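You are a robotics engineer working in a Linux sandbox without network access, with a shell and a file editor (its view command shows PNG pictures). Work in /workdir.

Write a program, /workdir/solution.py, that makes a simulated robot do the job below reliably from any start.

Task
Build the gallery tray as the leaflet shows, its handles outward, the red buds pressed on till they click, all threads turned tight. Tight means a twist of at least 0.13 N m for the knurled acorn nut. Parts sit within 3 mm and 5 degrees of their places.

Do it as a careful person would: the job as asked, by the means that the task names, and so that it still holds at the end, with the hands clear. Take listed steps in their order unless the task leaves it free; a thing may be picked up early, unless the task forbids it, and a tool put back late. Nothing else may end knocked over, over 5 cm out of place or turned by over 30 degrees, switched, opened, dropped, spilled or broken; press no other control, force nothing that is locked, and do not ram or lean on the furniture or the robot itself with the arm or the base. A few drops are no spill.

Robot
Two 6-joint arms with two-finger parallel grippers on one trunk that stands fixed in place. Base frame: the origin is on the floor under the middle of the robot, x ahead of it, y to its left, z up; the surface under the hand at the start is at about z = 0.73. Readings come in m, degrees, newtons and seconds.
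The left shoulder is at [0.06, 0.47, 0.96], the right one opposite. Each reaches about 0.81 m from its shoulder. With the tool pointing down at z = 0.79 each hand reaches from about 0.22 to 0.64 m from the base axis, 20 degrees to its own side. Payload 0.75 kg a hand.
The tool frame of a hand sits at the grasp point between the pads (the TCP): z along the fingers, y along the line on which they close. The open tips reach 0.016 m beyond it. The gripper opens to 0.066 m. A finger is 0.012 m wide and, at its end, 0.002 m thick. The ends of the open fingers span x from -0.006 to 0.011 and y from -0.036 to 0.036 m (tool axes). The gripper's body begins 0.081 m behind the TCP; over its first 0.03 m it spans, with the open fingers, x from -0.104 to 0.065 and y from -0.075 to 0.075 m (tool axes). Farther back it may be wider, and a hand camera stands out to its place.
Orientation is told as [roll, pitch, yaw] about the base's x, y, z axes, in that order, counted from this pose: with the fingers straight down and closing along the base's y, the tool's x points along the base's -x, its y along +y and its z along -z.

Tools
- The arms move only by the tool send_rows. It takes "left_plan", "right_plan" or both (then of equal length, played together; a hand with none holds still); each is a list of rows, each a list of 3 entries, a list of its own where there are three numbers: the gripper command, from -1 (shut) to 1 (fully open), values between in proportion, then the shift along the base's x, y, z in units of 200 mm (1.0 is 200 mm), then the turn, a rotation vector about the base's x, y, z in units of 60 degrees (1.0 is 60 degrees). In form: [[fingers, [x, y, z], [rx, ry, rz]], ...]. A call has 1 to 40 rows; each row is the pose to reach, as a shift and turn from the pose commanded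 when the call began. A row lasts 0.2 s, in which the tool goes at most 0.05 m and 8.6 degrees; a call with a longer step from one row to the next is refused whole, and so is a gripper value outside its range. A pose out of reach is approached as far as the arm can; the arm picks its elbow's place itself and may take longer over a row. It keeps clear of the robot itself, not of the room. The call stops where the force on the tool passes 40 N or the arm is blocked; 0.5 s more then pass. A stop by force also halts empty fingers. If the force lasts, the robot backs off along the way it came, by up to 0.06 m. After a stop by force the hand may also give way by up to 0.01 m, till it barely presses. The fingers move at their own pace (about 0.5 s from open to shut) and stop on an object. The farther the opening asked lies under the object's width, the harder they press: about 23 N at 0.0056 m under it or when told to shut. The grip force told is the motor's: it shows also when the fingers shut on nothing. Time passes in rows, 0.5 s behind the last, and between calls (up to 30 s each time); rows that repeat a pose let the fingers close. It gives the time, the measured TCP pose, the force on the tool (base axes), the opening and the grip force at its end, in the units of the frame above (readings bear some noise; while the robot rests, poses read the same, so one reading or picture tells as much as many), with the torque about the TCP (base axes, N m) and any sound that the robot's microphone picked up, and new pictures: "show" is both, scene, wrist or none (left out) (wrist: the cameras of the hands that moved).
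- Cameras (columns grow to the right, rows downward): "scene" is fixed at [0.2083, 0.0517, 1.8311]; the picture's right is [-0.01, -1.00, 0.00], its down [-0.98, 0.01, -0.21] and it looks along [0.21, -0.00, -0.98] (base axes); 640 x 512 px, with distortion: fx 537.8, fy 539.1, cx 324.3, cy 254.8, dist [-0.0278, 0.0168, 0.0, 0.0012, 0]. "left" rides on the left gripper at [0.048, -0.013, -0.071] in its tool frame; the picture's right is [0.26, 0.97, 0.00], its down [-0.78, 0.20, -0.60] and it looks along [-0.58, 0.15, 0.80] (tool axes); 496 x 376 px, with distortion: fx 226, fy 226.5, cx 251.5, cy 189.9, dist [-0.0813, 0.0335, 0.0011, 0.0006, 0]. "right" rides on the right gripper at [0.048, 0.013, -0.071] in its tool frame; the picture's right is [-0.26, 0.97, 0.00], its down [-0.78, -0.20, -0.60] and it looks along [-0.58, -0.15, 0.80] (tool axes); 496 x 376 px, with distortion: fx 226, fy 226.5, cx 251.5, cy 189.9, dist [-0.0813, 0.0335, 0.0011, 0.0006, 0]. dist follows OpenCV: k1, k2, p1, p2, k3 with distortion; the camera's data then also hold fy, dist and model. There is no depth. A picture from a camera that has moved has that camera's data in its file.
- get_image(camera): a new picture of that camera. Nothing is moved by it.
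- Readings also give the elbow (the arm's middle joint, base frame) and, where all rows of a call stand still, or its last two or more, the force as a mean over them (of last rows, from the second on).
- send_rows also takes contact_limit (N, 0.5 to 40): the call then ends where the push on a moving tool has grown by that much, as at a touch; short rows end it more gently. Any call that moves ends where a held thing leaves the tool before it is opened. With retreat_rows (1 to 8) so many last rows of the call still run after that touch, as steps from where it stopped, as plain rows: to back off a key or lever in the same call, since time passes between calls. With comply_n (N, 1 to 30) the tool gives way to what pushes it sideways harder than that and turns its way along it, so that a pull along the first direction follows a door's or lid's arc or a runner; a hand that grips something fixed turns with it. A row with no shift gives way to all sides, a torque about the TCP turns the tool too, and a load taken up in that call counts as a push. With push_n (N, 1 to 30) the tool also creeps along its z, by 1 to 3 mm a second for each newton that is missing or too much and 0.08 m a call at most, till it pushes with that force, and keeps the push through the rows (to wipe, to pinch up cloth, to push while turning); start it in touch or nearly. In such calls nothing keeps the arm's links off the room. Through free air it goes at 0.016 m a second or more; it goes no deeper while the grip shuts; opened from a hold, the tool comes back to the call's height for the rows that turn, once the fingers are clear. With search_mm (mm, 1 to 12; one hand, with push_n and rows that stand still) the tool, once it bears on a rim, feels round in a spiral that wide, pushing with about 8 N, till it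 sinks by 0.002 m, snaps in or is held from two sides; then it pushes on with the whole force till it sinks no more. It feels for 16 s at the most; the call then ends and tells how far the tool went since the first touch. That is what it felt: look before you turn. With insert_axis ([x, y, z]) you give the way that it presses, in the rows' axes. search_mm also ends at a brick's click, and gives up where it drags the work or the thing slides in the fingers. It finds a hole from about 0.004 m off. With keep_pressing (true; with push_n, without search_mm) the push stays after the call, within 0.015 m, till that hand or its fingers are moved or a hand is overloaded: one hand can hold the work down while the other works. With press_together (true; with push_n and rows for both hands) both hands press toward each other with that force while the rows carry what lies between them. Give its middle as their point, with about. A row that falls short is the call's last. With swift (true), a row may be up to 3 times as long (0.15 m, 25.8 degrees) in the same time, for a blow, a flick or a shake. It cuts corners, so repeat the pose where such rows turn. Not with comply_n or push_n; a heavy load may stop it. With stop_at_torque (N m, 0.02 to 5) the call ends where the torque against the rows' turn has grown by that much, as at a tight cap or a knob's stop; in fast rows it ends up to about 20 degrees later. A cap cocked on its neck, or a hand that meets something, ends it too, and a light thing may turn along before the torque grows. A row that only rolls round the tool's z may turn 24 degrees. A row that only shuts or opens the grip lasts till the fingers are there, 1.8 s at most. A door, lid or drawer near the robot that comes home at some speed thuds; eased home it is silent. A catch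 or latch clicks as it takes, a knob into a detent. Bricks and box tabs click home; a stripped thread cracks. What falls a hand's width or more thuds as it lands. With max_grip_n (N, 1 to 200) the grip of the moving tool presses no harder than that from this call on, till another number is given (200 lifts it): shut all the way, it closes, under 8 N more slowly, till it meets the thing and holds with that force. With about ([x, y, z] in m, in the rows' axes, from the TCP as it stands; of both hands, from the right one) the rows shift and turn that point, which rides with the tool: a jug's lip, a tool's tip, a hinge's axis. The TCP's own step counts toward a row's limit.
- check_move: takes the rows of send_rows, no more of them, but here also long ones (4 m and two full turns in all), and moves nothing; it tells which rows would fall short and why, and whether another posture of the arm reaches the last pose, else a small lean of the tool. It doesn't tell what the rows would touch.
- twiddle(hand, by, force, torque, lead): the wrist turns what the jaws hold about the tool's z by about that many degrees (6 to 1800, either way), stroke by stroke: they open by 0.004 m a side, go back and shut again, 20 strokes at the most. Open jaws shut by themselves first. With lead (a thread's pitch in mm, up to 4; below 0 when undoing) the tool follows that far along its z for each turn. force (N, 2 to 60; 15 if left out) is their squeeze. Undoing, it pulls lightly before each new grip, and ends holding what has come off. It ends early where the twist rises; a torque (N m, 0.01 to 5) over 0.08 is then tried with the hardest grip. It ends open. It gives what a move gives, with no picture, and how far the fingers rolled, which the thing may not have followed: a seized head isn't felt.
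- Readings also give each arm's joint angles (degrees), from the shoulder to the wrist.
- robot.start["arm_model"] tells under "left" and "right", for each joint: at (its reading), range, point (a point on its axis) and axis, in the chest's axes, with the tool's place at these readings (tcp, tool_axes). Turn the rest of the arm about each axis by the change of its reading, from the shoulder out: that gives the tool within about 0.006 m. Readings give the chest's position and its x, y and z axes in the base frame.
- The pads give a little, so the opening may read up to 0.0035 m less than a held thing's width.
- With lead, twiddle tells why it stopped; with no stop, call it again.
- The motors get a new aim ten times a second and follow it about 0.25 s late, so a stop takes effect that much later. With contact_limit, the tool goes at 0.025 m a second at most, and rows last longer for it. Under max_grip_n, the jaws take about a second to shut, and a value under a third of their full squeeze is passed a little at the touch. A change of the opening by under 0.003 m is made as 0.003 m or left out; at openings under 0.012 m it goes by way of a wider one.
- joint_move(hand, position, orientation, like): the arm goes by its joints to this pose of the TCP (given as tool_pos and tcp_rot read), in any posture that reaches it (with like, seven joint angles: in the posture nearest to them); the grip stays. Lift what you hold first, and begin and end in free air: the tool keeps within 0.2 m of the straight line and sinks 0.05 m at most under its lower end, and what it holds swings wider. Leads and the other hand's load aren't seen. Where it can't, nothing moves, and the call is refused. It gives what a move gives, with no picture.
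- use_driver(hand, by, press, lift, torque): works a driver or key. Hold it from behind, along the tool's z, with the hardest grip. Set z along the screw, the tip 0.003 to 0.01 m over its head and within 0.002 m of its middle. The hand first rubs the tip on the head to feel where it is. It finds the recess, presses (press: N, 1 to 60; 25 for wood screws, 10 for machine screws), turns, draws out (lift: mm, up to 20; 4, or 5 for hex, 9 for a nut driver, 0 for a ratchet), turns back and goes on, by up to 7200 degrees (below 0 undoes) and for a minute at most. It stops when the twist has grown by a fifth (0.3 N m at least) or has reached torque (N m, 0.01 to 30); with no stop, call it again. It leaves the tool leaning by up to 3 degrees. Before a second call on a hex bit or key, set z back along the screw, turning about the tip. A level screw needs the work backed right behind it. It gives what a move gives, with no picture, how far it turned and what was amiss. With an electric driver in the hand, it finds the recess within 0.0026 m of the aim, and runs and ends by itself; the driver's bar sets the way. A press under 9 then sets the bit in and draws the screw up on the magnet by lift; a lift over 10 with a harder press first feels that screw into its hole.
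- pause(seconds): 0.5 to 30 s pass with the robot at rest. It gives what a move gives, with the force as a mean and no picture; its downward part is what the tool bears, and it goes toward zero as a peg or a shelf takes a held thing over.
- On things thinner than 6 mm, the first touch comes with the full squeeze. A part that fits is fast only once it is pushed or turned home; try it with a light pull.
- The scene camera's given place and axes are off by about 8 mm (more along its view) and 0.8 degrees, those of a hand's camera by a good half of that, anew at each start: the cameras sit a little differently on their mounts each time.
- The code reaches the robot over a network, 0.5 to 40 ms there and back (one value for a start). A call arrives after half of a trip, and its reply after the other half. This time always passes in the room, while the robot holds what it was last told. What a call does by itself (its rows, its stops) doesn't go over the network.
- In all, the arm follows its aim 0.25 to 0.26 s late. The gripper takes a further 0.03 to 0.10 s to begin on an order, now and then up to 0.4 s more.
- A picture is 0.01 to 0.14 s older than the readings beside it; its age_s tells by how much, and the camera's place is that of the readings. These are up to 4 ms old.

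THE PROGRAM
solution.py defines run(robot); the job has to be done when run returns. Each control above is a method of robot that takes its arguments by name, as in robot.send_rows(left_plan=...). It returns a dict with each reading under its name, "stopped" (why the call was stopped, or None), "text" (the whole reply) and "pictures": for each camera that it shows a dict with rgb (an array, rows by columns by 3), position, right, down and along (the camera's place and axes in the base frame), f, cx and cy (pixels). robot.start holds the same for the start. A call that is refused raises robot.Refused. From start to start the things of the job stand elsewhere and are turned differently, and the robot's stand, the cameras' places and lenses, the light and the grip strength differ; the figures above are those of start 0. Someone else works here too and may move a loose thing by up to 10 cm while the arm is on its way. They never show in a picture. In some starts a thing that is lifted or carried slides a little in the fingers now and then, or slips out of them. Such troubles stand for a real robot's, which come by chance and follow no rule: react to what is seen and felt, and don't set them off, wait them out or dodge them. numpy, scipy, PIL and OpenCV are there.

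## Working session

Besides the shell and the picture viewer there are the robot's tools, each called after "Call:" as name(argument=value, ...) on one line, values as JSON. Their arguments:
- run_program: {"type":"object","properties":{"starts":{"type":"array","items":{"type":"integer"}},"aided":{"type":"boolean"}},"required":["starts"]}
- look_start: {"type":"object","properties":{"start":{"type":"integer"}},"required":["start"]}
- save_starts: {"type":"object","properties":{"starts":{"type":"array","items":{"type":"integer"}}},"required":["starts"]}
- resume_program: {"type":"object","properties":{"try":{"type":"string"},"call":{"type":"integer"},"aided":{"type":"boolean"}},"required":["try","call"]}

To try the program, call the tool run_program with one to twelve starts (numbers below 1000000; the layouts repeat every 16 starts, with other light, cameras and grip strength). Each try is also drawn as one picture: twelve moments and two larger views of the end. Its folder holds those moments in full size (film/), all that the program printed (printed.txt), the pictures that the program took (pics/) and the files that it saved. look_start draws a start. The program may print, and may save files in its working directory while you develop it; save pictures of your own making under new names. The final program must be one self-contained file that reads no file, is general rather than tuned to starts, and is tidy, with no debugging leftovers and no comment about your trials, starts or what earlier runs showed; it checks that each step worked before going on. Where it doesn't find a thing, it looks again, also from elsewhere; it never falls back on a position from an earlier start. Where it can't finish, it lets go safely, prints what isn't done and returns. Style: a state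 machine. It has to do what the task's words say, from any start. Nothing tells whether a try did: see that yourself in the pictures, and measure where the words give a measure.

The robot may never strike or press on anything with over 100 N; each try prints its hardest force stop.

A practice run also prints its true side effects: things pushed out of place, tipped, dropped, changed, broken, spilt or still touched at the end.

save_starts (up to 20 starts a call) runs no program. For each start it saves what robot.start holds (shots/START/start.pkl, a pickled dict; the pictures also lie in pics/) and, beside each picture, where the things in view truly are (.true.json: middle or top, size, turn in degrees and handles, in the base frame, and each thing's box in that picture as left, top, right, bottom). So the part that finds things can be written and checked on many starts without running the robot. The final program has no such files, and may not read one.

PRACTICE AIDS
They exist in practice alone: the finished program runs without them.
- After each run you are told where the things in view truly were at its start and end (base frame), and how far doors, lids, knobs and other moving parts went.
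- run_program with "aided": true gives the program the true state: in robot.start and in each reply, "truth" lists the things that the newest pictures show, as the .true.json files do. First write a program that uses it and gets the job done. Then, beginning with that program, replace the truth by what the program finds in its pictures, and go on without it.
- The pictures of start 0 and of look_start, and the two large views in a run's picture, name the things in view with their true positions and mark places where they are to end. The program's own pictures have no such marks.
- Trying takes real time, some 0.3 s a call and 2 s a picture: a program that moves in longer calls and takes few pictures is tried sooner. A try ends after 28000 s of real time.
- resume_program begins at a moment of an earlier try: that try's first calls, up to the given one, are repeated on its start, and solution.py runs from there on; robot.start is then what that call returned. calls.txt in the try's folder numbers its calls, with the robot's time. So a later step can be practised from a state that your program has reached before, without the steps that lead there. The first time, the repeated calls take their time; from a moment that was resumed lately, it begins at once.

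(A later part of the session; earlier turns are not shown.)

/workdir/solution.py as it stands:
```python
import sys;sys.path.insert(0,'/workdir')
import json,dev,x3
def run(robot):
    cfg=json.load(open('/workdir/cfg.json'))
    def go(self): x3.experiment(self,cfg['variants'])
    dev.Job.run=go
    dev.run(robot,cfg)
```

Call:
run_program(starts=[182,184,185,186,187,188,189,190,191,192,193,199])

```text
start 182: the program ran to its end; ended at 1767 s after 1207 calls; force stops 0; side effects: none; picture: runs/056_start182/film.png
truly, at the start (base frame, m): cast foot frame middle [0.54, 0.045, 0.779], turned -90.0 degrees; chased oblong plate middle [0.585, 0.34, 0.747], turned -96.0 degrees; baluster middle [0.431, 0.169, 0.755], turned -75.0 degrees; baluster middle [0.325, 0.02, 0.755], turned 102.0 degrees; baluster middle [0.418, 0.48, 0.755], turned -27.0 degrees; baluster middle [0.346, 0.155, 0.755], turned 82.0 degrees; baluster middle [0.344, 0.207, 0.755], turned -179.0 degrees; baluster middle [0.451, 0.334, 0.755], turned -46.0 degrees; gallery rail middle [0.54, -0.252, 0.751], turned -90.0 degrees; scroll handle middle [0.389, -0.335, 0.756], turned -54.0 degrees; scroll handle middle [0.351, 0.328, 0.756], turned -145.0 degrees; rosette middle [0.403, -0.09, 0.744], turned -90.0 degrees; rosette middle [0.305, 0.19, 0.741], turned 36.0 degrees; knurled acorn nut middle [0.273, -0.121, 0.739], turned 109.0 degrees; knurled acorn nut middle [0.425, -0.2, 0.749], turned 140.0 degrees; knurled acorn nut middle [0.295, -0.157, 0.739], turned -178.0 degrees
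truly, at the end (base frame, m): chased oblong plate middle [0.504, 0.363, 0.769], turned -84.0 degrees; baluster middle [0.449, 0.47, 0.78], turned -75.0 degrees; baluster middle [0.561, 0.256, 0.78], turned 168.0 degrees; baluster middle [0.471, 0.246, 0.78], turned -79.0 degrees; baluster middle [0.577, 0.369, 0.78], turned 101.0 degrees; baluster middle [0.539, 0.478, 0.78], turned -149.0 degrees; baluster middle [0.433, 0.356, 0.78], turned -19.0 degrees; gallery rail middle [0.505, 0.363, 0.799], turned -84.0 degrees; scroll handle middle [0.493, 0.49, 0.819], turned 95.0 degrees; scroll handle middle [0.516, 0.236, 0.819], turned -84.0 degrees; rosette middle [0.577, 0.369, 0.807], turned -94.0 degrees; rosette middle [0.433, 0.356, 0.807], turned 1.0 degrees; knurled acorn nut middle [0.449, 0.469, 0.822], turned 104.0 degrees; knurled acorn nut middle [0.47, 0.247, 0.822], turned -66.0 degrees; knurled acorn nut middle [0.538, 0.478, 0.822], turned 79.0 degrees; knurled acorn nut middle [0.56, 0.255, 0.822], turned -154.0 degrees
Setback in step "nut": stopped in row 2 (left hand): the held thing left the tool; the commanded pose is now the measured one.
Setback in step "nut": stopped in row 2 (left hand): the held thing left the tool; the commanded pose is now the measured one.
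Setback in step "nut": stopped in row 2 (left hand): the held thing left the tool; the commanded pose is now the measured one.
Setback in step "nut": stopped in row 2 (left hand): the held thing left the tool; the commanded pose is now the measured one.
Setback in step "nut": stopped in row 2 (left hand): the held thing left the tool; the commanded pose is now the measured one.
Setback in step "nut": stopped in row 2 (left hand): the held thing left the tool; the commanded pose is now the measured one.
Setback in step "nut": stopped in row 2 (left hand): the held thing left the tool; the commanded pose is now the measured one.
Setback in step "nut": stopped in row 2 (left hand): the held thing left the tool; the commanded pose is now the measured one.
The tray is built.

start 184: the program ran to its end; ended at 1638 s after 1101 calls; force stops 0; side effects: none; picture: runs/056_start184/film.png
truly, at the start (base frame, m): cast foot frame middle [0.54, 0.045, 0.779], turned -90.0 degrees; chased oblong plate middle [0.569, 0.425, 0.747], turned -76.0 degrees; baluster middle [0.378, 0.169, 0.755], turned 20.0 degrees; baluster middle [0.281, 0.261, 0.738], turned -95.0 degrees; baluster middle [0.387, 0.309, 0.755], turned 134.0 degrees; baluster middle [0.327, 0.095, 0.755], turned 153.0 degrees; baluster middle [0.356, 0.206, 0.755], turned 127.0 degrees; baluster middle [0.301, 0.311, 0.745], turned 87.0 degrees; gallery rail middle [0.54, -0.252, 0.751], turned -90.0 degrees; scroll handle middle [0.348, -0.327, 0.756], turned -144.0 degrees; scroll handle middle [0.36, 0.365, 0.756], turned 95.0 degrees; rosette middle [0.403, -0.09, 0.744], turned -90.0 degrees; rosette middle [0.306, -0.139, 0.741], turned -33.0 degrees; knurled acorn nut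 middle [0.315, -0.017, 0.749], turned 42.0 degrees; knurled acorn nut middle [0.392, -0.229, 0.749], turned 60.0 degrees; knurled acorn nut middle [0.276, -0.028, 0.739], turned -49.0 degrees
truly, at the end (base frame, m): cast foot frame middle [0.497, 0.339, 0.779], turned -90.0 degrees; chased oblong plate middle [0.497, 0.339, 0.769], turned -91.0 degrees; baluster middle [0.569, 0.339, 0.78], turned -2.0 degrees; baluster middle [0.543, 0.451, 0.78], turned 146.0 degrees; baluster middle [0.541, 0.227, 0.78], turned 143.0 degrees; baluster middle [0.425, 0.34, 0.78], turned 168.0 degrees; baluster middle [0.453, 0.452, 0.78], turned 113.0 degrees; gallery rail middle [0.497, 0.339, 0.799], turned -91.0 degrees; scroll handle middle [0.498, 0.467, 0.819], turned 89.0 degrees; scroll handle middle [0.496, 0.211, 0.819], turned -91.0 degrees; rosette middle [0.425, 0.34, 0.807], turned -145.0 degrees; rosette middle [0.569, 0.338, 0.807], turned -98.0 degrees; knurled acorn nut middle [0.543, 0.451, 0.822], turned -121.0 degrees; knurled acorn nut middle [0.451, 0.228, 0.822], turned -74.0 degrees; knurled acorn nut middle [0.453, 0.452, 0.822], turned 58.0 degrees; knurled acorn nut middle [0.541, 0.227, 0.822], turned -145.0 degrees
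Setback in step "baluster": the baluster is not where it was.
Setback in step "rail": stopped in row 10 (left hand): the held thing left the tool; the commanded pose is now the measured one.
The tray is built.

start 185: the program ran to its end; ended at 1474 s after 1002 calls; force stops 0; side effects: none; picture: runs/056_start185/film.png
truly, at the start (base frame, m): cast foot frame middle [0.545, 0.053, 0.779], turned -89.0 degrees; chased oblong plate middle [0.572, 0.346, 0.747], turned 100.0 degrees; baluster middle [0.407, 0.181, 0.755], turned -89.0 degrees; baluster middle [0.406, 0.236, 0.755], turned -89.0 degrees; baluster middle [0.397, 0.355, 0.755], turned 16.0 degrees; baluster middle [0.295, 0.039, 0.738], turned -89.0 degrees; baluster middle [0.304, 0.205, 0.745], turned 66.0 degrees; baluster middle [0.392, 0.286, 0.755], turned 58.0 degrees; gallery rail middle [0.548, -0.244, 0.751], turned -89.0 degrees; scroll handle middle [0.399, -0.333, 0.756], turned 80.0 degrees; scroll handle middle [0.359, 0.461, 0.756], turned -109.0 degrees; rosette middle [0.41, -0.084, 0.744], turned -89.0 degrees; rosette middle [0.322, -0.019, 0.744], turned -65.0 degrees; knurled acorn nut middle [0.297, 0.118, 0.739], turned 135.0 degrees; knurled acorn nut middle [0.394, -0.22, 0.749], turned 169.0 degrees; knurled acorn nut middle [0.32, 0.149, 0.749], turned 77.0 degrees
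truly, at the end (base frame, m): cast foot frame middle [0.521, 0.342, 0.779], turned -91.0 degrees; chased oblong plate middle [0.52, 0.343, 0.769], turned 89.0 degrees; baluster middle [0.475, 0.231, 0.78], turned -82.0 degrees; baluster middle [0.594, 0.34, 0.78], turned -100.0 degrees; baluster middle [0.479, 0.455, 0.78], turned 45.0 degrees; baluster middle [0.565, 0.229, 0.78], turned -20.0 degrees; baluster middle [0.568, 0.454, 0.78], turned 122.0 degrees; gallery rail middle [0.522, 0.343, 0.799], turned -91.0 degrees; scroll handle middle [0.52, 0.214, 0.819], turned -91.0 degrees; scroll handle middle [0.523, 0.47, 0.819], turned 89.0 degrees; rosette middle [0.45, 0.342, 0.807], turned -20.0 degrees; rosette middle [0.594, 0.341, 0.807], turned 25.0 degrees; knurled acorn nut middle [0.478, 0.455, 0.822], turned -146.0 degrees; knurled acorn nut middle [0.475, 0.231, 0.822], turned -111.0 degrees; knurled acorn nut middle [0.568, 0.453, 0.822], turned -130.0 degrees; knurled acorn nut middle [0.565, 0.229, 0.822], turned 74.0 degrees
Setback in step "baluster": the baluster is not where it was.
Setback in step "handle": the fingers did not close on the handle.
The tray is built.

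start 186: the program ran to its end; ended at 1671 s after 1103 calls; force stops 0; side effects: none; picture: runs/056_start186/film.png
truly, at the start (base frame, m): cast foot frame middle [0.578, 0.019, 0.774], turned 166.0 degrees; chased oblong plate middle [0.54, 0.338, 0.747], turned -90.0 degrees; baluster middle [0.419, 0.181, 0.755], turned -161.0 degrees; baluster middle [0.287, 0.27, 0.738], turned 90.0 degrees; baluster middle [0.372, 0.481, 0.755], turned 121.0 degrees; baluster middle [0.312, 0.202, 0.755], turned 135.0 degrees; baluster middle [0.328, 0.109, 0.755], turned 10.0 degrees; baluster middle [0.34, 0.324, 0.755], turned -168.0 degrees; gallery rail middle [0.54, -0.252, 0.751], turned -90.0 degrees; scroll handle middle [0.361, -0.366, 0.756], turned 149.0 degrees; scroll handle middle [0.372, 0.396, 0.756], turned 90.0 degrees; rosette middle [0.403, -0.09, 0.744], turned -90.0 degrees; rosette middle [0.289, 0.161, 0.734], turned -37.0 degrees; knurled acorn nut middle [0.352, -0.15, 0.749], turned -135.0 degrees; knurled acorn nut middle [0.407, -0.246, 0.749], turned -96.0 degrees; knurled acorn nut middle [0.344, 0.05, 0.749], turned 179.0 degrees
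truly, at the end (base frame, m): chased oblong plate middle [0.506, 0.338, 0.769], turned -91.0 degrees; baluster middle [0.46, 0.227, 0.78], turned -7.0 degrees; baluster middle [0.579, 0.336, 0.78], turned -157.0 degrees; baluster middle [0.464, 0.451, 0.78], turned 112.0 degrees; baluster middle [0.435, 0.339, 0.78], turned 173.0 degrees; baluster middle [0.55, 0.224, 0.78], turned 23.0 degrees; baluster middle [0.554, 0.449, 0.78], turned 174.0 degrees; gallery rail middle [0.507, 0.338, 0.799], turned -91.0 degrees; scroll handle middle [0.509, 0.466, 0.819], turned 89.0 degrees; scroll handle middle [0.505, 0.21, 0.819], turned -91.0 degrees; rosette middle [0.58, 0.337, 0.807], turned 3.0 degrees; rosette middle [0.436, 0.339, 0.807], turned 38.0 degrees; knurled acorn nut middle [0.55, 0.225, 0.822], turned -75.0 degrees; knurled acorn nut middle [0.46, 0.227, 0.822], turned -169.0 degrees; knurled acorn nut middle [0.553, 0.449, 0.822], turned -143.0 degrees; knurled acorn nut middle [0.463, 0.451, 0.822], turned -16.0 degrees
Setback in step "make_room": stopped in row 8 (left hand): the held thing left the tool; the commanded pose is now the measured one.
Setback in step "make_room": the rosette is not where it was.
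Setback in step "rosette": the fingers did not close on the rosette.
Setback in step "bud": stopped in row 3 (left hand): the held thing left the tool; the commanded pose is now the measured one.
The tray is built.

start 187: the program ran to its end; ended at 1491 s after 1011 calls; force stops 0; side effects: none; picture: runs/056_start187/film.png
truly, at the start (base frame, m): cast foot frame middle [0.54, 0.045, 0.779], turned -90.0 degrees; chased oblong plate middle [0.54, 0.338, 0.747], turned -90.0 degrees; baluster middle [0.389, 0.182, 0.755], turned -26.0 degrees; baluster middle [0.313, 0.11, 0.755], turned -84.0 degrees; baluster middle [0.338, 0.287, 0.755], turned 152.0 degrees; baluster middle [0.343, 0.015, 0.755], turned 14.0 degrees; baluster middle [0.331, 0.143, 0.755], turned 80.0 degrees; baluster middle [0.378, 0.461, 0.755], turned 151.0 degrees; gallery rail middle [0.54, -0.252, 0.751], turned -90.0 degrees; scroll handle middle [0.372, -0.306, 0.756], turned -90.0 degrees; scroll handle middle [0.372, 0.396, 0.756], turned 90.0 degrees; rosette middle [0.426, -0.073, 0.744], turned 20.0 degrees; rosette middle [0.297, -0.049, 0.734], turned 99.0 degrees; knurled acorn nut middle [0.326, 0.057, 0.749], turned -134.0 degrees; knurled acorn nut middle [0.425, -0.212, 0.749], turned -6.0 degrees; knurled acorn nut middle [0.3, -0.181, 0.739], turned 80.0 degrees
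truly, at the end (base frame, m): cast foot frame middle [0.499, 0.33, 0.779], turned -91.0 degrees; chased oblong plate middle [0.498, 0.331, 0.769], turned -91.0 degrees; baluster middle [0.452, 0.219, 0.78], turned -13.0 degrees; baluster middle [0.571, 0.329, 0.78], turned -40.0 degrees; baluster middle [0.547, 0.441, 0.78], turned 144.0 degrees; baluster middle [0.542, 0.217, 0.78], turned 74.0 degrees; baluster middle [0.427, 0.331, 0.78], turned 140.0 degrees; gallery rail middle [0.5, 0.33, 0.799], turned -91.0 degrees; scroll handle middle [0.503, 0.458, 0.819], turned 89.0 degrees; scroll handle middle [0.497, 0.202, 0.819], turned -91.0 degrees; rosette middle [0.427, 0.331, 0.807], turned 15.0 degrees; rosette middle [0.571, 0.328, 0.807], turned 158.0 degrees; knurled acorn nut middle [0.452, 0.219, 0.822], turned -111.0 degrees; knurled acorn nut middle [0.457, 0.443, 0.822], turned -113.0 degrees; knurled acorn nut middle [0.542, 0.217, 0.822], turned -121.0 degrees; knurled acorn nut middle [0.547, 0.441, 0.822], turned -122.0 degrees
Setback in step "handle": stopped in row 12 (left hand): the held thing left the tool; the commanded pose is now the measured one.
Setback in step "nut": stopped in row 5 (right hand): the held thing left the tool; the commanded pose is now the measured one.
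The tray is built.

start 188: the program ran to its end; ended at 1619 s after 1093 calls; force stops 0; side effects: none; picture: runs/056_start188/film.png
truly, at the start (base frame, m): cast foot frame middle [0.54, 0.095, 0.779], turned -90.0 degrees; chased oblong plate middle [0.593, 0.451, 0.747], turned -6.0 degrees; baluster middle [0.403, 0.225, 0.755], turned -90.0 degrees; baluster middle [0.488, 0.309, 0.755], turned -38.0 degrees; baluster middle [0.349, 0.371, 0.755], turned 48.0 degrees; baluster middle [0.536, 0.29, 0.755], turned 144.0 degrees; baluster middle [0.296, 0.132, 0.745], turned 119.0 degrees; baluster middle [0.383, 0.334, 0.755], turned 94.0 degrees; gallery rail middle [0.54, -0.202, 0.751], turned -90.0 degrees; scroll handle middle [0.372, -0.256, 0.756], turned -90.0 degrees; scroll handle middle [0.324, 0.479, 0.756], turned 152.0 degrees; rosette middle [0.403, -0.04, 0.744], turned -90.0 degrees; rosette middle [0.291, 0.086, 0.734], turned 146.0 degrees; knurled acorn nut middle [0.332, 0.03, 0.749], turned -102.0 degrees; knurled acorn nut middle [0.389, -0.308, 0.749], turned -85.0 degrees; knurled acorn nut middle [0.341, -0.076, 0.749], turned 88.0 degrees
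truly, at the end (base frame, m): chased oblong plate middle [0.54, 0.395, 0.769], turned -87.0 degrees; baluster middle [0.581, 0.509, 0.78], turned -63.0 degrees; baluster middle [0.613, 0.398, 0.78], turned 9.0 degrees; baluster middle [0.49, 0.504, 0.78], turned 179.0 degrees; baluster middle [0.591, 0.284, 0.78], turned 128.0 degrees; baluster middle [0.469, 0.391, 0.78], turned 95.0 degrees; gallery rail middle [0.541, 0.395, 0.799], turned -87.0 degrees; scroll handle middle [0.534, 0.524, 0.819], turned 93.0 degrees; scroll handle middle [0.546, 0.267, 0.819], turned -87.0 degrees; rosette middle [0.612, 0.398, 0.807], turned -53.0 degrees; rosette middle [0.469, 0.391, 0.807], turned -165.0 degrees; knurled acorn nut middle [0.591, 0.285, 0.822], turned -144.0 degrees; knurled acorn nut middle [0.58, 0.509, 0.822], turned -87.0 degrees; knurled acorn nut middle [0.501, 0.281, 0.822], turned -141.0 degrees; knurled acorn nut middle [0.49, 0.504, 0.822], turned -89.0 degrees; enamel bud middle [0.469, 0.391, 0.822], turned 176.0 degrees
Setback in step "rail": the rosette is not where it was.
Setback in step "nut": stopped in row 4 (left hand): the held thing left the tool; the commanded pose is now the measured one.
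The tray is built.

start 189: the program ran to its end; ended at 1530 s after 1031 calls; force stops 0; side effects: none; picture: runs/056_start189/film.png
truly, at the start (base frame, m): cast foot frame middle [0.593, 0.087, 0.774], turned 179.0 degrees; chased oblong plate middle [0.54, 0.438, 0.747], turned -90.0 degrees; baluster middle [0.506, 0.245, 0.755], turned -98.0 degrees; baluster middle [0.33, 0.223, 0.755], turned 76.0 degrees; baluster middle [0.323, 0.419, 0.755], turned 180.0 degrees; baluster middle [0.407, 0.357, 0.755], turned 34.0 degrees; baluster middle [0.356, 0.271, 0.755], turned 166.0 degrees; baluster middle [0.411, 0.423, 0.755], turned -174.0 degrees; gallery rail middle [0.54, -0.152, 0.751], turned -90.0 degrees; scroll handle middle [0.351, -0.208, 0.756], turned -99.0 degrees; scroll handle middle [0.374, 0.539, 0.756], turned 60.0 degrees; rosette middle [0.403, 0.01, 0.744], turned -90.0 degrees; rosette middle [0.288, 0.191, 0.734], turned 17.0 degrees; knurled acorn nut middle [0.335, 0.049, 0.749], turned -133.0 degrees; knurled acorn nut middle [0.353, -0.316, 0.742], turned -85.0 degrees; knurled acorn nut middle [0.284, 0.131, 0.739], turned 112.0 degrees
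truly, at the end (base frame, m): cast foot frame middle [0.544, 0.425, 0.779], turned -88.0 degrees; chased oblong plate middle [0.544, 0.426, 0.769], turned -88.0 degrees; baluster middle [0.502, 0.312, 0.78], turned -141.0 degrees; baluster middle [0.585, 0.538, 0.78], turned 160.0 degrees; baluster middle [0.615, 0.427, 0.78], turned 114.0 degrees; baluster middle [0.472, 0.423, 0.78], turned 51.0 degrees; baluster middle [0.592, 0.315, 0.78], turned 150.0 degrees; baluster middle [0.495, 0.536, 0.78], turned -156.0 degrees; gallery rail middle [0.544, 0.426, 0.799], turned -88.0 degrees; scroll handle middle [0.548, 0.297, 0.819], turned -88.0 degrees; scroll handle middle [0.54, 0.553, 0.819], turned 92.0 degrees; rosette middle [0.472, 0.423, 0.807], turned 11.0 degrees; rosette middle [0.616, 0.428, 0.807], turned 20.0 degrees; knurled acorn nut middle [0.502, 0.312, 0.822], turned 65.0 degrees; knurled acorn nut middle [0.592, 0.315, 0.822], turned 22.0 degrees; knurled acorn nut middle [0.495, 0.536, 0.822], turned -134.0 degrees
Setback in step "nut": there is no way to take the nut.
The tray is built.

start 190: the program ran to its end; ended at 1539 s after 1065 calls; force stops 0; side effects: none; picture: runs/056_start190/film.png
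truly, at the start (base frame, m): cast foot frame middle [0.618, 0.125, 0.775], turned 88.0 degrees; chased oblong plate middle [0.548, 0.439, 0.747], turned -90.0 degrees; baluster middle [0.625, 0.276, 0.755], turned -57.0 degrees; baluster middle [0.286, 0.167, 0.745], turned -116.0 degrees; baluster middle [0.298, 0.421, 0.745], turned 5.0 degrees; baluster middle [0.374, 0.339, 0.755], turned 165.0 degrees; baluster middle [0.293, 0.221, 0.745], turned -52.0 degrees; baluster middle [0.366, 0.424, 0.755], turned -139.0 degrees; gallery rail middle [0.55, -0.151, 0.751], turned -90.0 degrees; scroll handle middle [0.353, -0.267, 0.756], turned -173.0 degrees; scroll handle middle [0.339, 0.568, 0.756], turned -149.0 degrees; rosette middle [0.402, 0.03, 0.744], turned 29.0 degrees; rosette middle [0.336, 0.108, 0.744], turned 52.0 degrees; knurled acorn nut middle [0.355, -0.021, 0.749], turned 19.0 degrees; knurled acorn nut middle [0.387, -0.148, 0.749], turned 83.0 degrees; knurled acorn nut middle [0.302, 0.006, 0.739], turned 133.0 degrees
truly, at the end (base frame, m): cast foot frame middle [0.528, 0.424, 0.779], turned 90.0 degrees; chased oblong plate middle [0.527, 0.425, 0.769], turned -90.0 degrees; baluster middle [0.484, 0.536, 0.78], turned -80.0 degrees; baluster middle [0.573, 0.312, 0.78], turned -116.0 degrees; baluster middle [0.6, 0.424, 0.78], turned -56.0 degrees; baluster middle [0.456, 0.424, 0.78], turned -165.0 degrees; baluster middle [0.573, 0.536, 0.78], turned -21.0 degrees; baluster middle [0.483, 0.312, 0.78], turned -160.0 degrees; gallery rail middle [0.529, 0.424, 0.799], turned -90.0 degrees; scroll handle middle [0.529, 0.551, 0.819], turned 90.0 degrees; scroll handle middle [0.528, 0.297, 0.819], turned -90.0 degrees; rosette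 middle [0.599, 0.423, 0.807], turned 68.0 degrees; rosette middle [0.457, 0.424, 0.807], turned 142.0 degrees; knurled acorn nut middle [0.573, 0.536, 0.822], turned -177.0 degrees; knurled acorn nut middle [0.572, 0.312, 0.822], turned -16.0 degrees; knurled acorn nut middle [0.482, 0.312, 0.822], turned 23.0 degrees
The tray is built.

start 191: the program ran to its end; ended at 1831 s after 1141 calls; force stops 0; side effects: none; picture: runs/056_start191/film.png
truly, at the start (base frame, m): cast foot frame middle [0.54, 0.045, 0.779], turned -90.0 degrees; chased oblong plate middle [0.54, 0.338, 0.747], turned -90.0 degrees; baluster middle [0.438, 0.174, 0.755], turned 165.0 degrees; baluster middle [0.338, 0.006, 0.755], turned -75.0 degrees; baluster middle [0.341, 0.461, 0.755], turned 31.0 degrees; baluster middle [0.366, 0.198, 0.755], turned 131.0 degrees; baluster middle [0.289, 0.198, 0.738], turned 88.0 degrees; baluster middle [0.331, 0.329, 0.755], turned -27.0 degrees; gallery rail middle [0.54, -0.252, 0.751], turned -90.0 degrees; scroll handle middle [0.399, -0.332, 0.756], turned 175.0 degrees; scroll handle middle [0.372, 0.396, 0.756], turned 90.0 degrees; rosette middle [0.403, -0.09, 0.744], turned -90.0 degrees; rosette middle [0.312, -0.144, 0.744], turned -170.0 degrees; knurled acorn nut middle [0.287, 0.048, 0.739], turned 165.0 degrees; knurled acorn nut middle [0.405, -0.248, 0.749], turned -139.0 degrees; knurled acorn nut middle [0.291, 0.125, 0.739], turned 32.0 degrees
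truly, at the end (base frame, m): cast foot frame middle [0.487, 0.337, 0.779], turned -93.0 degrees; chased oblong plate middle [0.488, 0.336, 0.769], turned -93.0 degrees; baluster middle [0.448, 0.45, 0.78], turned 143.0 degrees; baluster middle [0.527, 0.222, 0.78], turned -17.0 degrees; baluster middle [0.538, 0.446, 0.78], turned -15.0 degrees; baluster middle [0.559, 0.333, 0.78], turned 81.0 degrees; baluster middle [0.415, 0.34, 0.78], turned -23.0 degrees; gallery rail middle [0.487, 0.337, 0.799], turned -93.0 degrees; scroll handle middle [0.493, 0.465, 0.819], turned 87.0 degrees; scroll handle middle [0.482, 0.209, 0.819], turned -93.0 degrees; rosette middle [0.415, 0.34, 0.807], turned 8.0 degrees; rosette middle [0.558, 0.333, 0.807], turned -129.0 degrees; knurled acorn nut middle [0.437, 0.227, 0.822], turned -129.0 degrees; knurled acorn nut middle [0.538, 0.446, 0.822], turned -52.0 degrees; knurled acorn nut middle [0.448, 0.451, 0.822], turned -6.0 degrees; knurled acorn nut middle [0.527, 0.222, 0.822], turned -71.0 degrees
The tray is built.

start 192: the program ran to its end; ended at 1476 s after 996 calls; force stops 0; side effects: none; picture: runs/056_start192/film.png
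truly, at the start (base frame, m): cast foot frame middle [0.54, 0.045, 0.779], turned -90.0 degrees; chased oblong plate middle [0.54, 0.338, 0.747], turned -90.0 degrees; baluster middle [0.403, 0.175, 0.755], turned -90.0 degrees; baluster middle [0.349, 0.185, 0.755], turned 39.0 degrees; baluster middle [0.427, 0.282, 0.755], turned -90.0 degrees; baluster middle [0.285, 0.18, 0.738], turned 89.0 degrees; baluster middle [0.335, 0.08, 0.755], turned -31.0 degrees; baluster middle [0.349, 0.455, 0.755], turned 113.0 degrees; gallery rail middle [0.54, -0.252, 0.751], turned -90.0 degrees; scroll handle middle [0.372, -0.306, 0.756], turned -90.0 degrees; scroll handle middle [0.372, 0.396, 0.756], turned 90.0 degrees; rosette middle [0.391, -0.095, 0.744], turned -135.0 degrees; rosette middle [0.329, 0.135, 0.744], turned -148.0 degrees; knurled acorn nut middle [0.314, -0.144, 0.749], turned 62.0 degrees; knurled acorn nut middle [0.377, -0.252, 0.749], turned -16.0 degrees; knurled acorn nut middle [0.288, -0.021, 0.739], turned -105.0 degrees
truly, at the end (base frame, m): cast foot frame middle [0.514, 0.333, 0.779], turned -92.0 degrees; chased oblong plate middle [0.513, 0.334, 0.769], turned 88.0 degrees; baluster middle [0.466, 0.222, 0.78], turned -83.0 degrees; baluster middle [0.443, 0.335, 0.78], turned 84.0 degrees; baluster middle [0.472, 0.447, 0.78], turned -103.0 degrees; baluster middle [0.585, 0.332, 0.78], turned 71.0 degrees; baluster middle [0.556, 0.22, 0.78], turned -25.0 degrees; baluster middle [0.562, 0.445, 0.78], turned 67.0 degrees; gallery rail middle [0.515, 0.334, 0.799], turned -92.0 degrees; scroll handle middle [0.518, 0.461, 0.819], turned 88.0 degrees; scroll handle middle [0.51, 0.206, 0.819], turned -92.0 degrees; rosette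 middle [0.586, 0.331, 0.807], turned -118.0 degrees; rosette middle [0.443, 0.335, 0.807], turned -100.0 degrees; knurled acorn nut middle [0.556, 0.22, 0.822], turned -163.0 degrees; knurled acorn nut middle [0.562, 0.444, 0.822], turned -91.0 degrees; knurled acorn nut middle [0.472, 0.446, 0.822], turned -98.0 degrees
Setback in step "plate": the plate is not where it was.
The tray is built.

start 193: the program ran to its end; ended at 1722 s after 1167 calls; force stops 0; side effects: none; picture: runs/056_start193/film.png
truly, at the start (base frame, m): cast foot frame middle [0.54, 0.045, 0.779], turned -90.0 degrees; chased oblong plate middle [0.562, 0.33, 0.747], turned -88.0 degrees; baluster middle [0.403, 0.175, 0.755], turned -90.0 degrees; baluster middle [0.358, 0.268, 0.755], turned 39.0 degrees; baluster middle [0.375, 0.376, 0.755], turned 28.0 degrees; baluster middle [0.326, 0.023, 0.755], turned 138.0 degrees; baluster middle [0.312, -0.062, 0.755], turned 3.0 degrees; baluster middle [0.296, 0.297, 0.745], turned -90.0 degrees; gallery rail middle [0.54, -0.252, 0.751], turned -90.0 degrees; scroll handle middle [0.372, -0.306, 0.756], turned -90.0 degrees; scroll handle middle [0.398, 0.486, 0.756], turned 20.0 degrees; rosette middle [0.366, -0.08, 0.744], turned -59.0 degrees; rosette middle [0.319, 0.078, 0.744], turned -180.0 degrees; knurled acorn nut middle [0.335, -0.021, 0.749], turned -178.0 degrees; knurled acorn nut middle [0.419, -0.236, 0.749], turned -102.0 degrees; knurled acorn nut middle [0.396, -0.144, 0.749], turned -3.0 degrees
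truly, at the end (base frame, m): cast foot frame middle [0.515, 0.331, 0.779], turned -91.0 degrees; chased oblong plate middle [0.515, 0.332, 0.769], turned -91.0 degrees; baluster middle [0.469, 0.219, 0.78], turned -83.0 degrees; baluster middle [0.444, 0.332, 0.78], turned 52.0 degrees; baluster middle [0.472, 0.444, 0.78], turned 24.0 degrees; baluster middle [0.56, 0.218, 0.78], turned 171.0 degrees; baluster middle [0.588, 0.33, 0.78], turned 51.0 degrees; baluster middle [0.562, 0.442, 0.78], turned -110.0 degrees; gallery rail middle [0.516, 0.331, 0.799], turned -91.0 degrees; scroll handle middle [0.517, 0.459, 0.819], turned 89.0 degrees; scroll handle middle [0.515, 0.203, 0.819], turned -90.0 degrees; rosette middle [0.588, 0.33, 0.807], turned 26.0 degrees; rosette middle [0.444, 0.332, 0.807], turned -173.0 degrees; knurled acorn nut middle [0.559, 0.218, 0.822], turned 134.0 degrees; knurled acorn nut middle [0.562, 0.442, 0.822], turned -142.0 degrees; knurled acorn nut middle [0.469, 0.219, 0.822], turned -6.0 degrees
Setback in step "handle": the fingers did not close on the handle.
Setback in step "nut": the nut is not on its stud.
Setback in step "nut": stopped in row 8 (left hand): the held thing left the tool; the commanded pose is now the measured one.
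The tray is built.

start 199: the program ran to its end; ended at 1781 s after 1154 calls; force stops 0; side effects: none; picture: runs/056_start199/film.png
truly, at the start (base frame, m): cast foot frame middle [0.59, 0.045, 0.779], turned -90.0 degrees; chased oblong plate middle [0.59, 0.338, 0.747], turned -90.0 degrees; baluster middle [0.453, 0.175, 0.755], turned -90.0 degrees; baluster middle [0.362, 0.093, 0.755], turned -64.0 degrees; baluster middle [0.363, 0.283, 0.755], turned -147.0 degrees; baluster middle [0.331, 0.241, 0.738], turned -82.0 degrees; baluster middle [0.401, 0.168, 0.755], turned 3.0 degrees; baluster middle [0.337, 0.321, 0.738], turned 91.0 degrees; gallery rail middle [0.59, -0.252, 0.751], turned -90.0 degrees; scroll handle middle [0.412, -0.39, 0.756], turned -56.0 degrees; scroll handle middle [0.437, 0.449, 0.756], turned 179.0 degrees; rosette middle [0.468, -0.077, 0.744], turned -60.0 degrees; rosette middle [0.355, -0.02, 0.741], turned 13.0 degrees; knurled acorn nut middle [0.391, 0.023, 0.749], turned -171.0 degrees; knurled acorn nut middle [0.436, -0.247, 0.749], turned 172.0 degrees; knurled acorn nut middle [0.473, -0.167, 0.749], turned -59.0 degrees
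truly, at the end (base frame, m): cast foot frame middle [0.491, 0.328, 0.779], turned -84.0 degrees; chased oblong plate middle [0.491, 0.328, 0.769], turned -84.0 degrees; baluster middle [0.436, 0.434, 0.78], turned -57.0 degrees; baluster middle [0.547, 0.22, 0.78], turned -14.0 degrees; baluster middle [0.42, 0.32, 0.78], turned -137.0 degrees; baluster middle [0.525, 0.443, 0.78], turned 112.0 degrees; baluster middle [0.457, 0.212, 0.78], turned 42.0 degrees; baluster middle [0.563, 0.335, 0.78], turned -31.0 degrees; gallery rail middle [0.491, 0.328, 0.799], turned -84.0 degrees; scroll handle middle [0.48, 0.455, 0.819], turned 96.0 degrees; scroll handle middle [0.503, 0.2, 0.819], turned -84.0 degrees; rosette middle [0.564, 0.335, 0.807], turned 72.0 degrees; rosette middle [0.42, 0.32, 0.807], turned 87.0 degrees; knurled acorn nut middle [0.525, 0.443, 0.822], turned -5.0 degrees; knurled acorn nut middle [0.458, 0.212, 0.822], turned -122.0 degrees; knurled acorn nut middle [0.547, 0.221, 0.822], turned -117.0 degrees
The tray is built.
```

```bash
cd /workdir; cmp solution.py sol_056.py && echo same; cat endm.py; rm -f v/m.png; python endm.py 056; ls runs/056_start182 runs/056_start182/film; grep -n "left the tool" runs/056_start182/calls.txt | cut -c1-200 | head -20
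```

```text
same
import sys,glob,cv2,numpy as np
T=[]
for d in sorted(glob.glob(f'runs/{sys.argv[1]}_start*'),key=lambda s:int(s.split('start')[1])):
    im=cv2.imread(sorted(glob.glob(d+'/film/*.png'))[-1]);H,W=im.shape[:2]
    f=sorted(glob.glob(d+'/pics/*_left.png'),key=lambda s:int(s.split('/')[-1].split('_')[0]))[-1];w=cv2.imread(f)
    a=cv2.resize(im[0:int(H*.55),int(W*.3):int(W*.8)],(250,220),interpolation=cv2.INTER_CUBIC);b=cv2.resize(w,(290,220),interpolation=cv2.INTER_AREA)
    t=np.hstack([a,b]);cv2.putText(t,d.split('start')[1],(3,18),0,.7,(0,255,255),2);T.append(t)
while len(T)%3:T.append(T[0]*0)
cv2.imwrite('v/m.png',np.vstack([np.hstack(T[i:i+3]) for i in range(0,len(T),3)]));print(H,W)
400 640
runs/056_start182:
calls.txt
film
film.png
pics
printed.txt
solution.py

runs/056_start182/film:
00_0s.png
01_61s.png
02_109s.png
03_184s.png
04_282s.png
05_434s.png
06_603s.png
07_788s.png
08_968s.png
09_1198s.png
10_1476s.png
11_1767s.png
```

View /workdir/v/m.png

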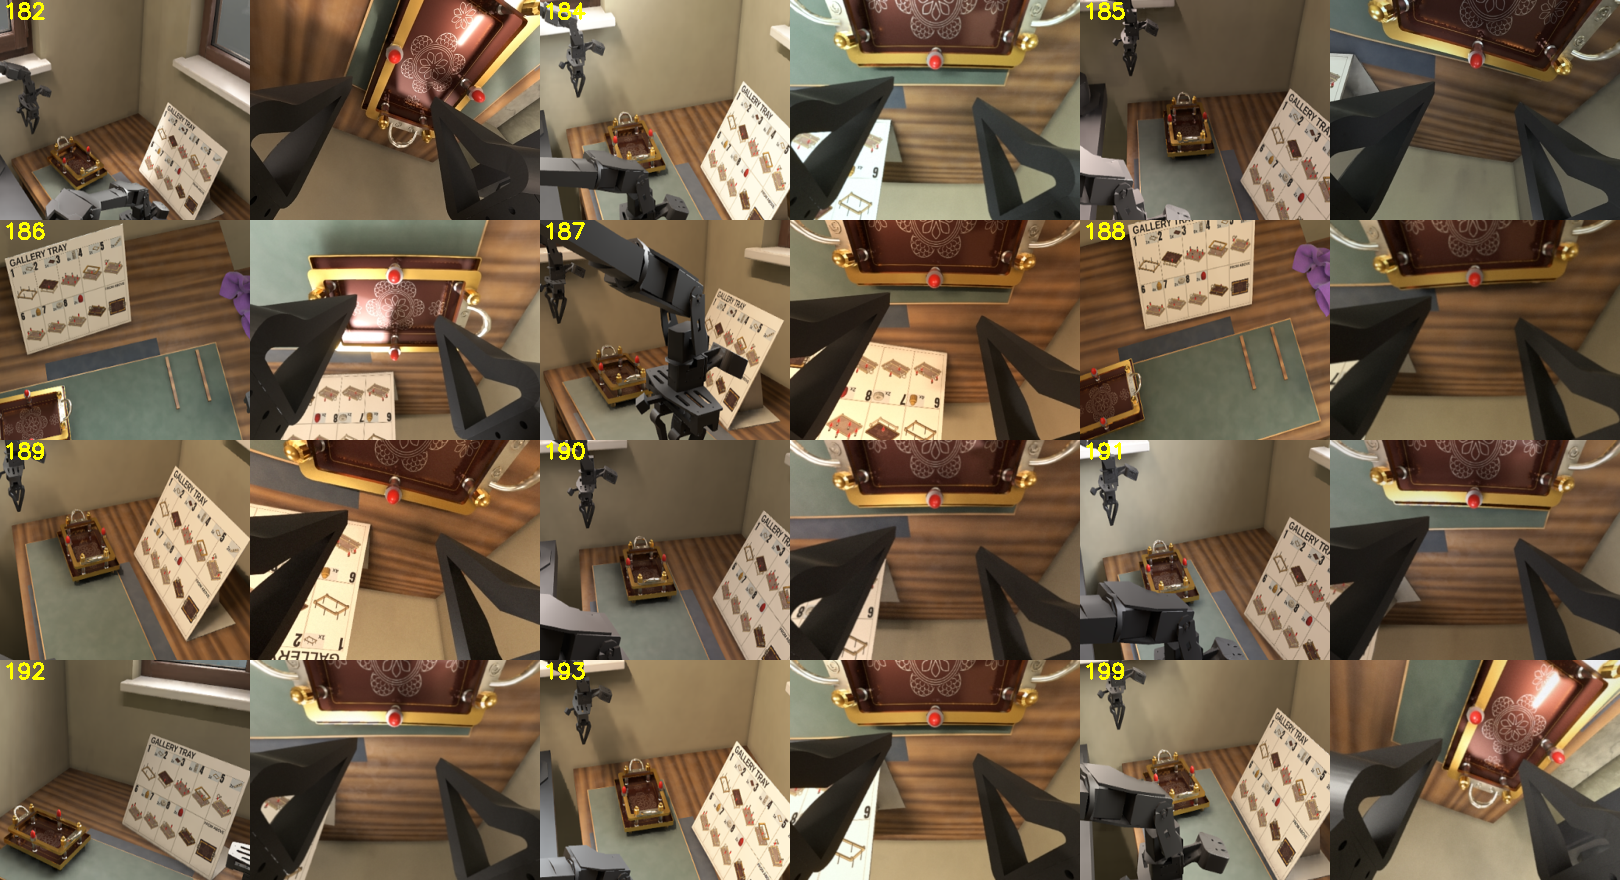

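```bash
cd /workdir; head -5 runs/056_start182/calls.txt | cut -c1-300; sed -n 640,660p runs/056_start182/calls.txt | cut -c1-260; grep -c snap runs/056_start*/calls.txt; cat runs/056_start182/printed.txt | cut -c1-200 | head -20; cat pm.py; sed -n 260,380p src/e_arm.py
```

```text
1 1.4 s joint_move
2 2.9 s joint_move
3 4.6 s send_rows
4 6.9 s send_rows
5 6.9 s get_image
640 947.2 s send_rows
641 948.1 s send_rows
642 948.8 s send_rows
643 949.7 s send_rows
644 951.2 s send_rows
645 951.2 s get_image
646 959.8 s send_rows
647 963.7 s send_rows
648 963.8 s get_image
649 965.9 s send_rows
650 967.2 s send_rows
651 968.1 s send_rows
652 969.2 s send_rows
653 970.1 s send_rows
654 978.8 s send_rows
655 980.5 s send_rows
656 980.5 s get_image
657 984.6 s send_rows
658 984.6 s get_image
659 990.5 s send_rows
660 990.5 s get_image
runs/056_start182/calls.txt:0
runs/056_start184/calls.txt:0
runs/056_start185/calls.txt:0
runs/056_start186/calls.txt:0
runs/056_start187/calls.txt:0
runs/056_start188/calls.txt:0
runs/056_start189/calls.txt:0
runs/056_start190/calls.txt:0
runs/056_start191/calls.txt:0
runs/056_start192/calls.txt:0
runs/056_start193/calls.txt:0
runs/056_start199/calls.txt:0
Setback in step "nut": stopped in row 2 (left hand): the held thing left the tool; the commanded pose is now the measured one.
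Setback in step "nut": stopped in row 2 (left hand): the held thing left the tool; the commanded pose is now the measured one.
Setback in step "nut": stopped in row 2 (left hand): the held thing left the tool; the commanded pose is now the measured one.
Setback in step "nut": stopped in row 2 (left hand): the held thing left the tool; the commanded pose is now the measured one.
Setback in step "nut": stopped in row 2 (left hand): the held thing left the tool; the commanded pose is now the measured one.
Setback in step "nut": stopped in row 2 (left hand): the held thing left the tool; the commanded pose is now the measured one.
Setback in step "nut": stopped in row 2 (left hand): the held thing left the tool; the commanded pose is now the measured one.
Setback in step "nut": stopped in row 2 (left hand): the held thing left the tool; the commanded pose is now the measured one.
The tray is built.
"""montage of a clean run's pictures: pm.py run t0 t1 [step] [cols] [crop]"""
import sys,glob,cv2,json,numpy as np
d='runs/'+sys.argv[1];t0,t1=map(float,sys.argv[2:4]);step=int(sys.argv[4]) if len(sys.argv)>4 else 1;cols=int(sys.argv[5]) if len(sys.argv)>5 else 5
C=[l.split() for l in open(d+'/calls.txt') if 'get_image' in l]
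F=sorted([f for f in glob.glob(d+'/pics/*.png') if not f.split('/')[-1].startswith('000')],key=lambda s:int(s.split('/')[-1].split('_')[0]))
print(len(C),len(F));T=[]
for c,f in list(x for x in zip(C,F) if t0<=float(x[0][1])<=t1)[::step]:
    im=cv2.imread(f);W=1500//cols
    if len(sys.argv)>6: im=im[60:260,130:380]
    im=cv2.resize(im,(W,W*im.shape[0]//im.shape[1]),interpolation=cv2.INTER_AREA if W<im.shape[1] else cv2.INTER_CUBIC);cv2.putText(im,f"{c[0]} {float(c[1]):.0f}s {f.split('/')[-1][:-4]}",(3,14),0,.45,(0,255,255),1);T.append(im)
while len(T)%cols:T.append(T[0]*0)
cv2.imwrite('v/m.png',np.vstack([np.hstack(T[i:i+cols]) for i in range(0,len(T),cols)]))
                turned = swing(turned @ unit(first_R[2] + (last_R[2] - first_R[2]) * part), UP) @ turned
            direct = first + (last - first) * part
            place = direct if straight else np.r_[curved[:2], direct[2]]
            found = self.inverse(turned, place)
            found[5] += 2 * np.pi * np.round((joints[5] - found[5]) / (2 * np.pi))
            return found if found[4] > 6 * DEG and abs(found - joints).max() < .5 else joints

        probes = [self.chain(between(part))[:2] for part in np.linspace(0, 1, 9)]
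        length = 8 * max(norm(b[1] - a[1]) for a, b in zip(probes, probes[1:]))
        angle = 8 * max(norm(turn_of(b[0] @ a[0].T)) for a, b in zip(probes, probes[1:]))
        rows = max(length / pace, angle / (min(pace / .03, 1) ** .5 * 7 * DEG))
        if rows < 1 and length < 6 * MM:
            return [between(.7), goal]
        count = int(np.ceil(rows)) + 2
        speeds = np.minimum(np.minimum(np.arange(1, count + 1) / 1.6, np.arange(count, 0, -1) ** 1.5 / 4), 1)
        return [between(part) for part in np.cumsum(speeds) / speeds.sum()]

    def go(self, *legs, touching=False):
        """Runs through legs (R, p, pace[, straight])."""
        path = [self.joints]
        for leg in legs:
            path += self.leg(path[-1], *leg)
        self.follow(np.array(path), touching)
        if self.adrift and not touching:
            self.command(*self.aim)
        if not touching and norm(self.p - legs[-1][1]) > (.045 if self.laden else .025):
            raise Setback('the arm fell short of its aim')

    def settle(self, R, p, tolerance, tries=3):
        for _ in range(tries):
            if norm((p - self.p) * [1, 1, .5]) < tolerance and norm(turn_of(R @ self.R.T)) < tolerance / .06:
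                return
            self.go((R, p, .02))

    def levers(self, points):
        """How points that ride on the tool move with each joint (points x 3 x 6)."""
        _, _, axes, places = self.chain(self.joints + self.errors[:6])
        return np.cross(axes, points[:, None] - places - self.errors[6:9]).transpose(0, 2, 1)

    def line_up(self, own, targets, tolerance):
        """Brings points (tool axes) to where the shoulder alone lowers them on to their targets.

        Elbow and forearm stick and jump, so only the swivel and the wrist make the correction.
        """
        for attempt in range(5):
            points = self.p + own @ self.R.T
            J, miss = self.levers(points), targets - points
            J = np.r_[J[:, :2].reshape(-1, 6), 3 * J[:, 2].mean(0)[None], .03 * np.eye(6)[5:]]
            miss = np.r_[miss[:, :2].ravel(), 3 * miss[:, 2].mean(), 0]

            def fitted(free, pitch=0.):
                change = pitch * np.eye(6)[4]
                change[free] = np.linalg.lstsq(J[:, free], miss - J @ change, rcond=None)[0]
                return np.linalg.norm((miss - J @ change)[:-2].reshape(-1, 2), axis=1).max(), change

            pitch = fitted([0, 1, 4, 5])[1][4]
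            pitch = np.sign(pitch) * np.clip(abs(pitch), WRIST_JUMP, 1.5 * DEG)
            left, change = min(fitted([0, 1, 5]), fitted([0, 1, 5], pitch), key=lambda f: f[0] + .05 * abs(f[1][4]))
            if fitted([1])[0] < max(tolerance, left + .25 * MM) + .15 * MM * attempt:
                return
            change[1] = 0
            self.follow(self.joints + np.outer([0, .6, 1], change), False)

    def sink(self, height, firmly=False):
        """Lowers the tool to a height by the shoulder alone; firmly makes up once for what it falls short."""
        for attempt in range(1 + firmly):
            drop = self.p[2] - height
            if drop > .7 * MM:
                parts = np.r_[np.linspace(0, 1, int(drop / (3 * MM)) + 2), 1]
                angle = drop * (1 + attempt) / -self.levers(self.p[None])[0, 2, 1]
                self.follow(self.joints + np.outer(parts * angle, np.eye(6)[1]), True)

    def pushing(self, depth):
        """The change of the joints' aims that presses straight down, as if to go deeper by so much."""
        lever = self.levers(self.p[None])[0, 2]
        return -depth * YIELDING * lever / (lever @ (YIELDING * lever))

    def press(self, depth, pace=3 * MM):
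        """Presses on what the tool touches."""
        parts = np.r_[np.linspace(0, 1, int(depth / pace) + 2), 1]
        self.follow(self.joints + np.outer(parts, self.pushing(depth)), True)

    def comes_free(self):
        """Pulls up lightly; if the tool is held back, goes down again and tells so."""
        R, p = self.pose()
        self.go((R, p + 12 * MM * UP, .008), touching=True)
        free = self.p[2] > p[2] + 5.5 * MM
        if not free:
            self.go((R, p, .008), touching=True)
        return free

    def relax(self):
        """Takes back the push on whatever the tool is touching."""
        self.follow(np.array([self.joints] * 2), True)

    def wiggle(self, R, p, radius, depth, yaw=0.):
        """Pressing down, feels round p at the present height in a growing spiral; turns to and fro by up to yaw."""
        path, push, p = [self.joints], self.pushing(depth), np.r_[p[:2], self.p[2]]
        for row in range(1, 25):
            part, angle = min(row / 18, 1), row * 2 * np.pi / 9
            turned = rot_z(yaw * part * np.sin(.6 * angle)) @ R
            path.append(self.solve(turned, p + radius * part * level(angle), path[0]) + push)
        self.follow(np.array(path + [self.solve(R, p, path[0]) + push] * 2), True)

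    def set_grip(self, width):
        """Opens to this width, or shuts with None, in the rows that follow."""
        self.grip = -1. if width is None else float(np.clip(2 * width / WIDE_OPEN - 1, -1, 1))

    def work_fingers(self, width):
        self.set_grip(width)
        self.send([[self.grip, [0, 0, 0], [0, 0, 0]]], self.aim)

    def roll(self, angle, step=23.8 * DEG):
        """Turns the tool about its own axis: clockwise, seen from behind, for an angle above 0."""
        R, p = self.aim
        angles = np.linspace(0, angle, int(np.ceil(abs(angle) / step)) + 1)[1:]
        rows = [[self.grip, [0, 0, 0], (R[:, 2] * a / (60 * DEG)).tolist()] for a in angles]
        self.send(rows, (R @ rot_z(angle), p))
```

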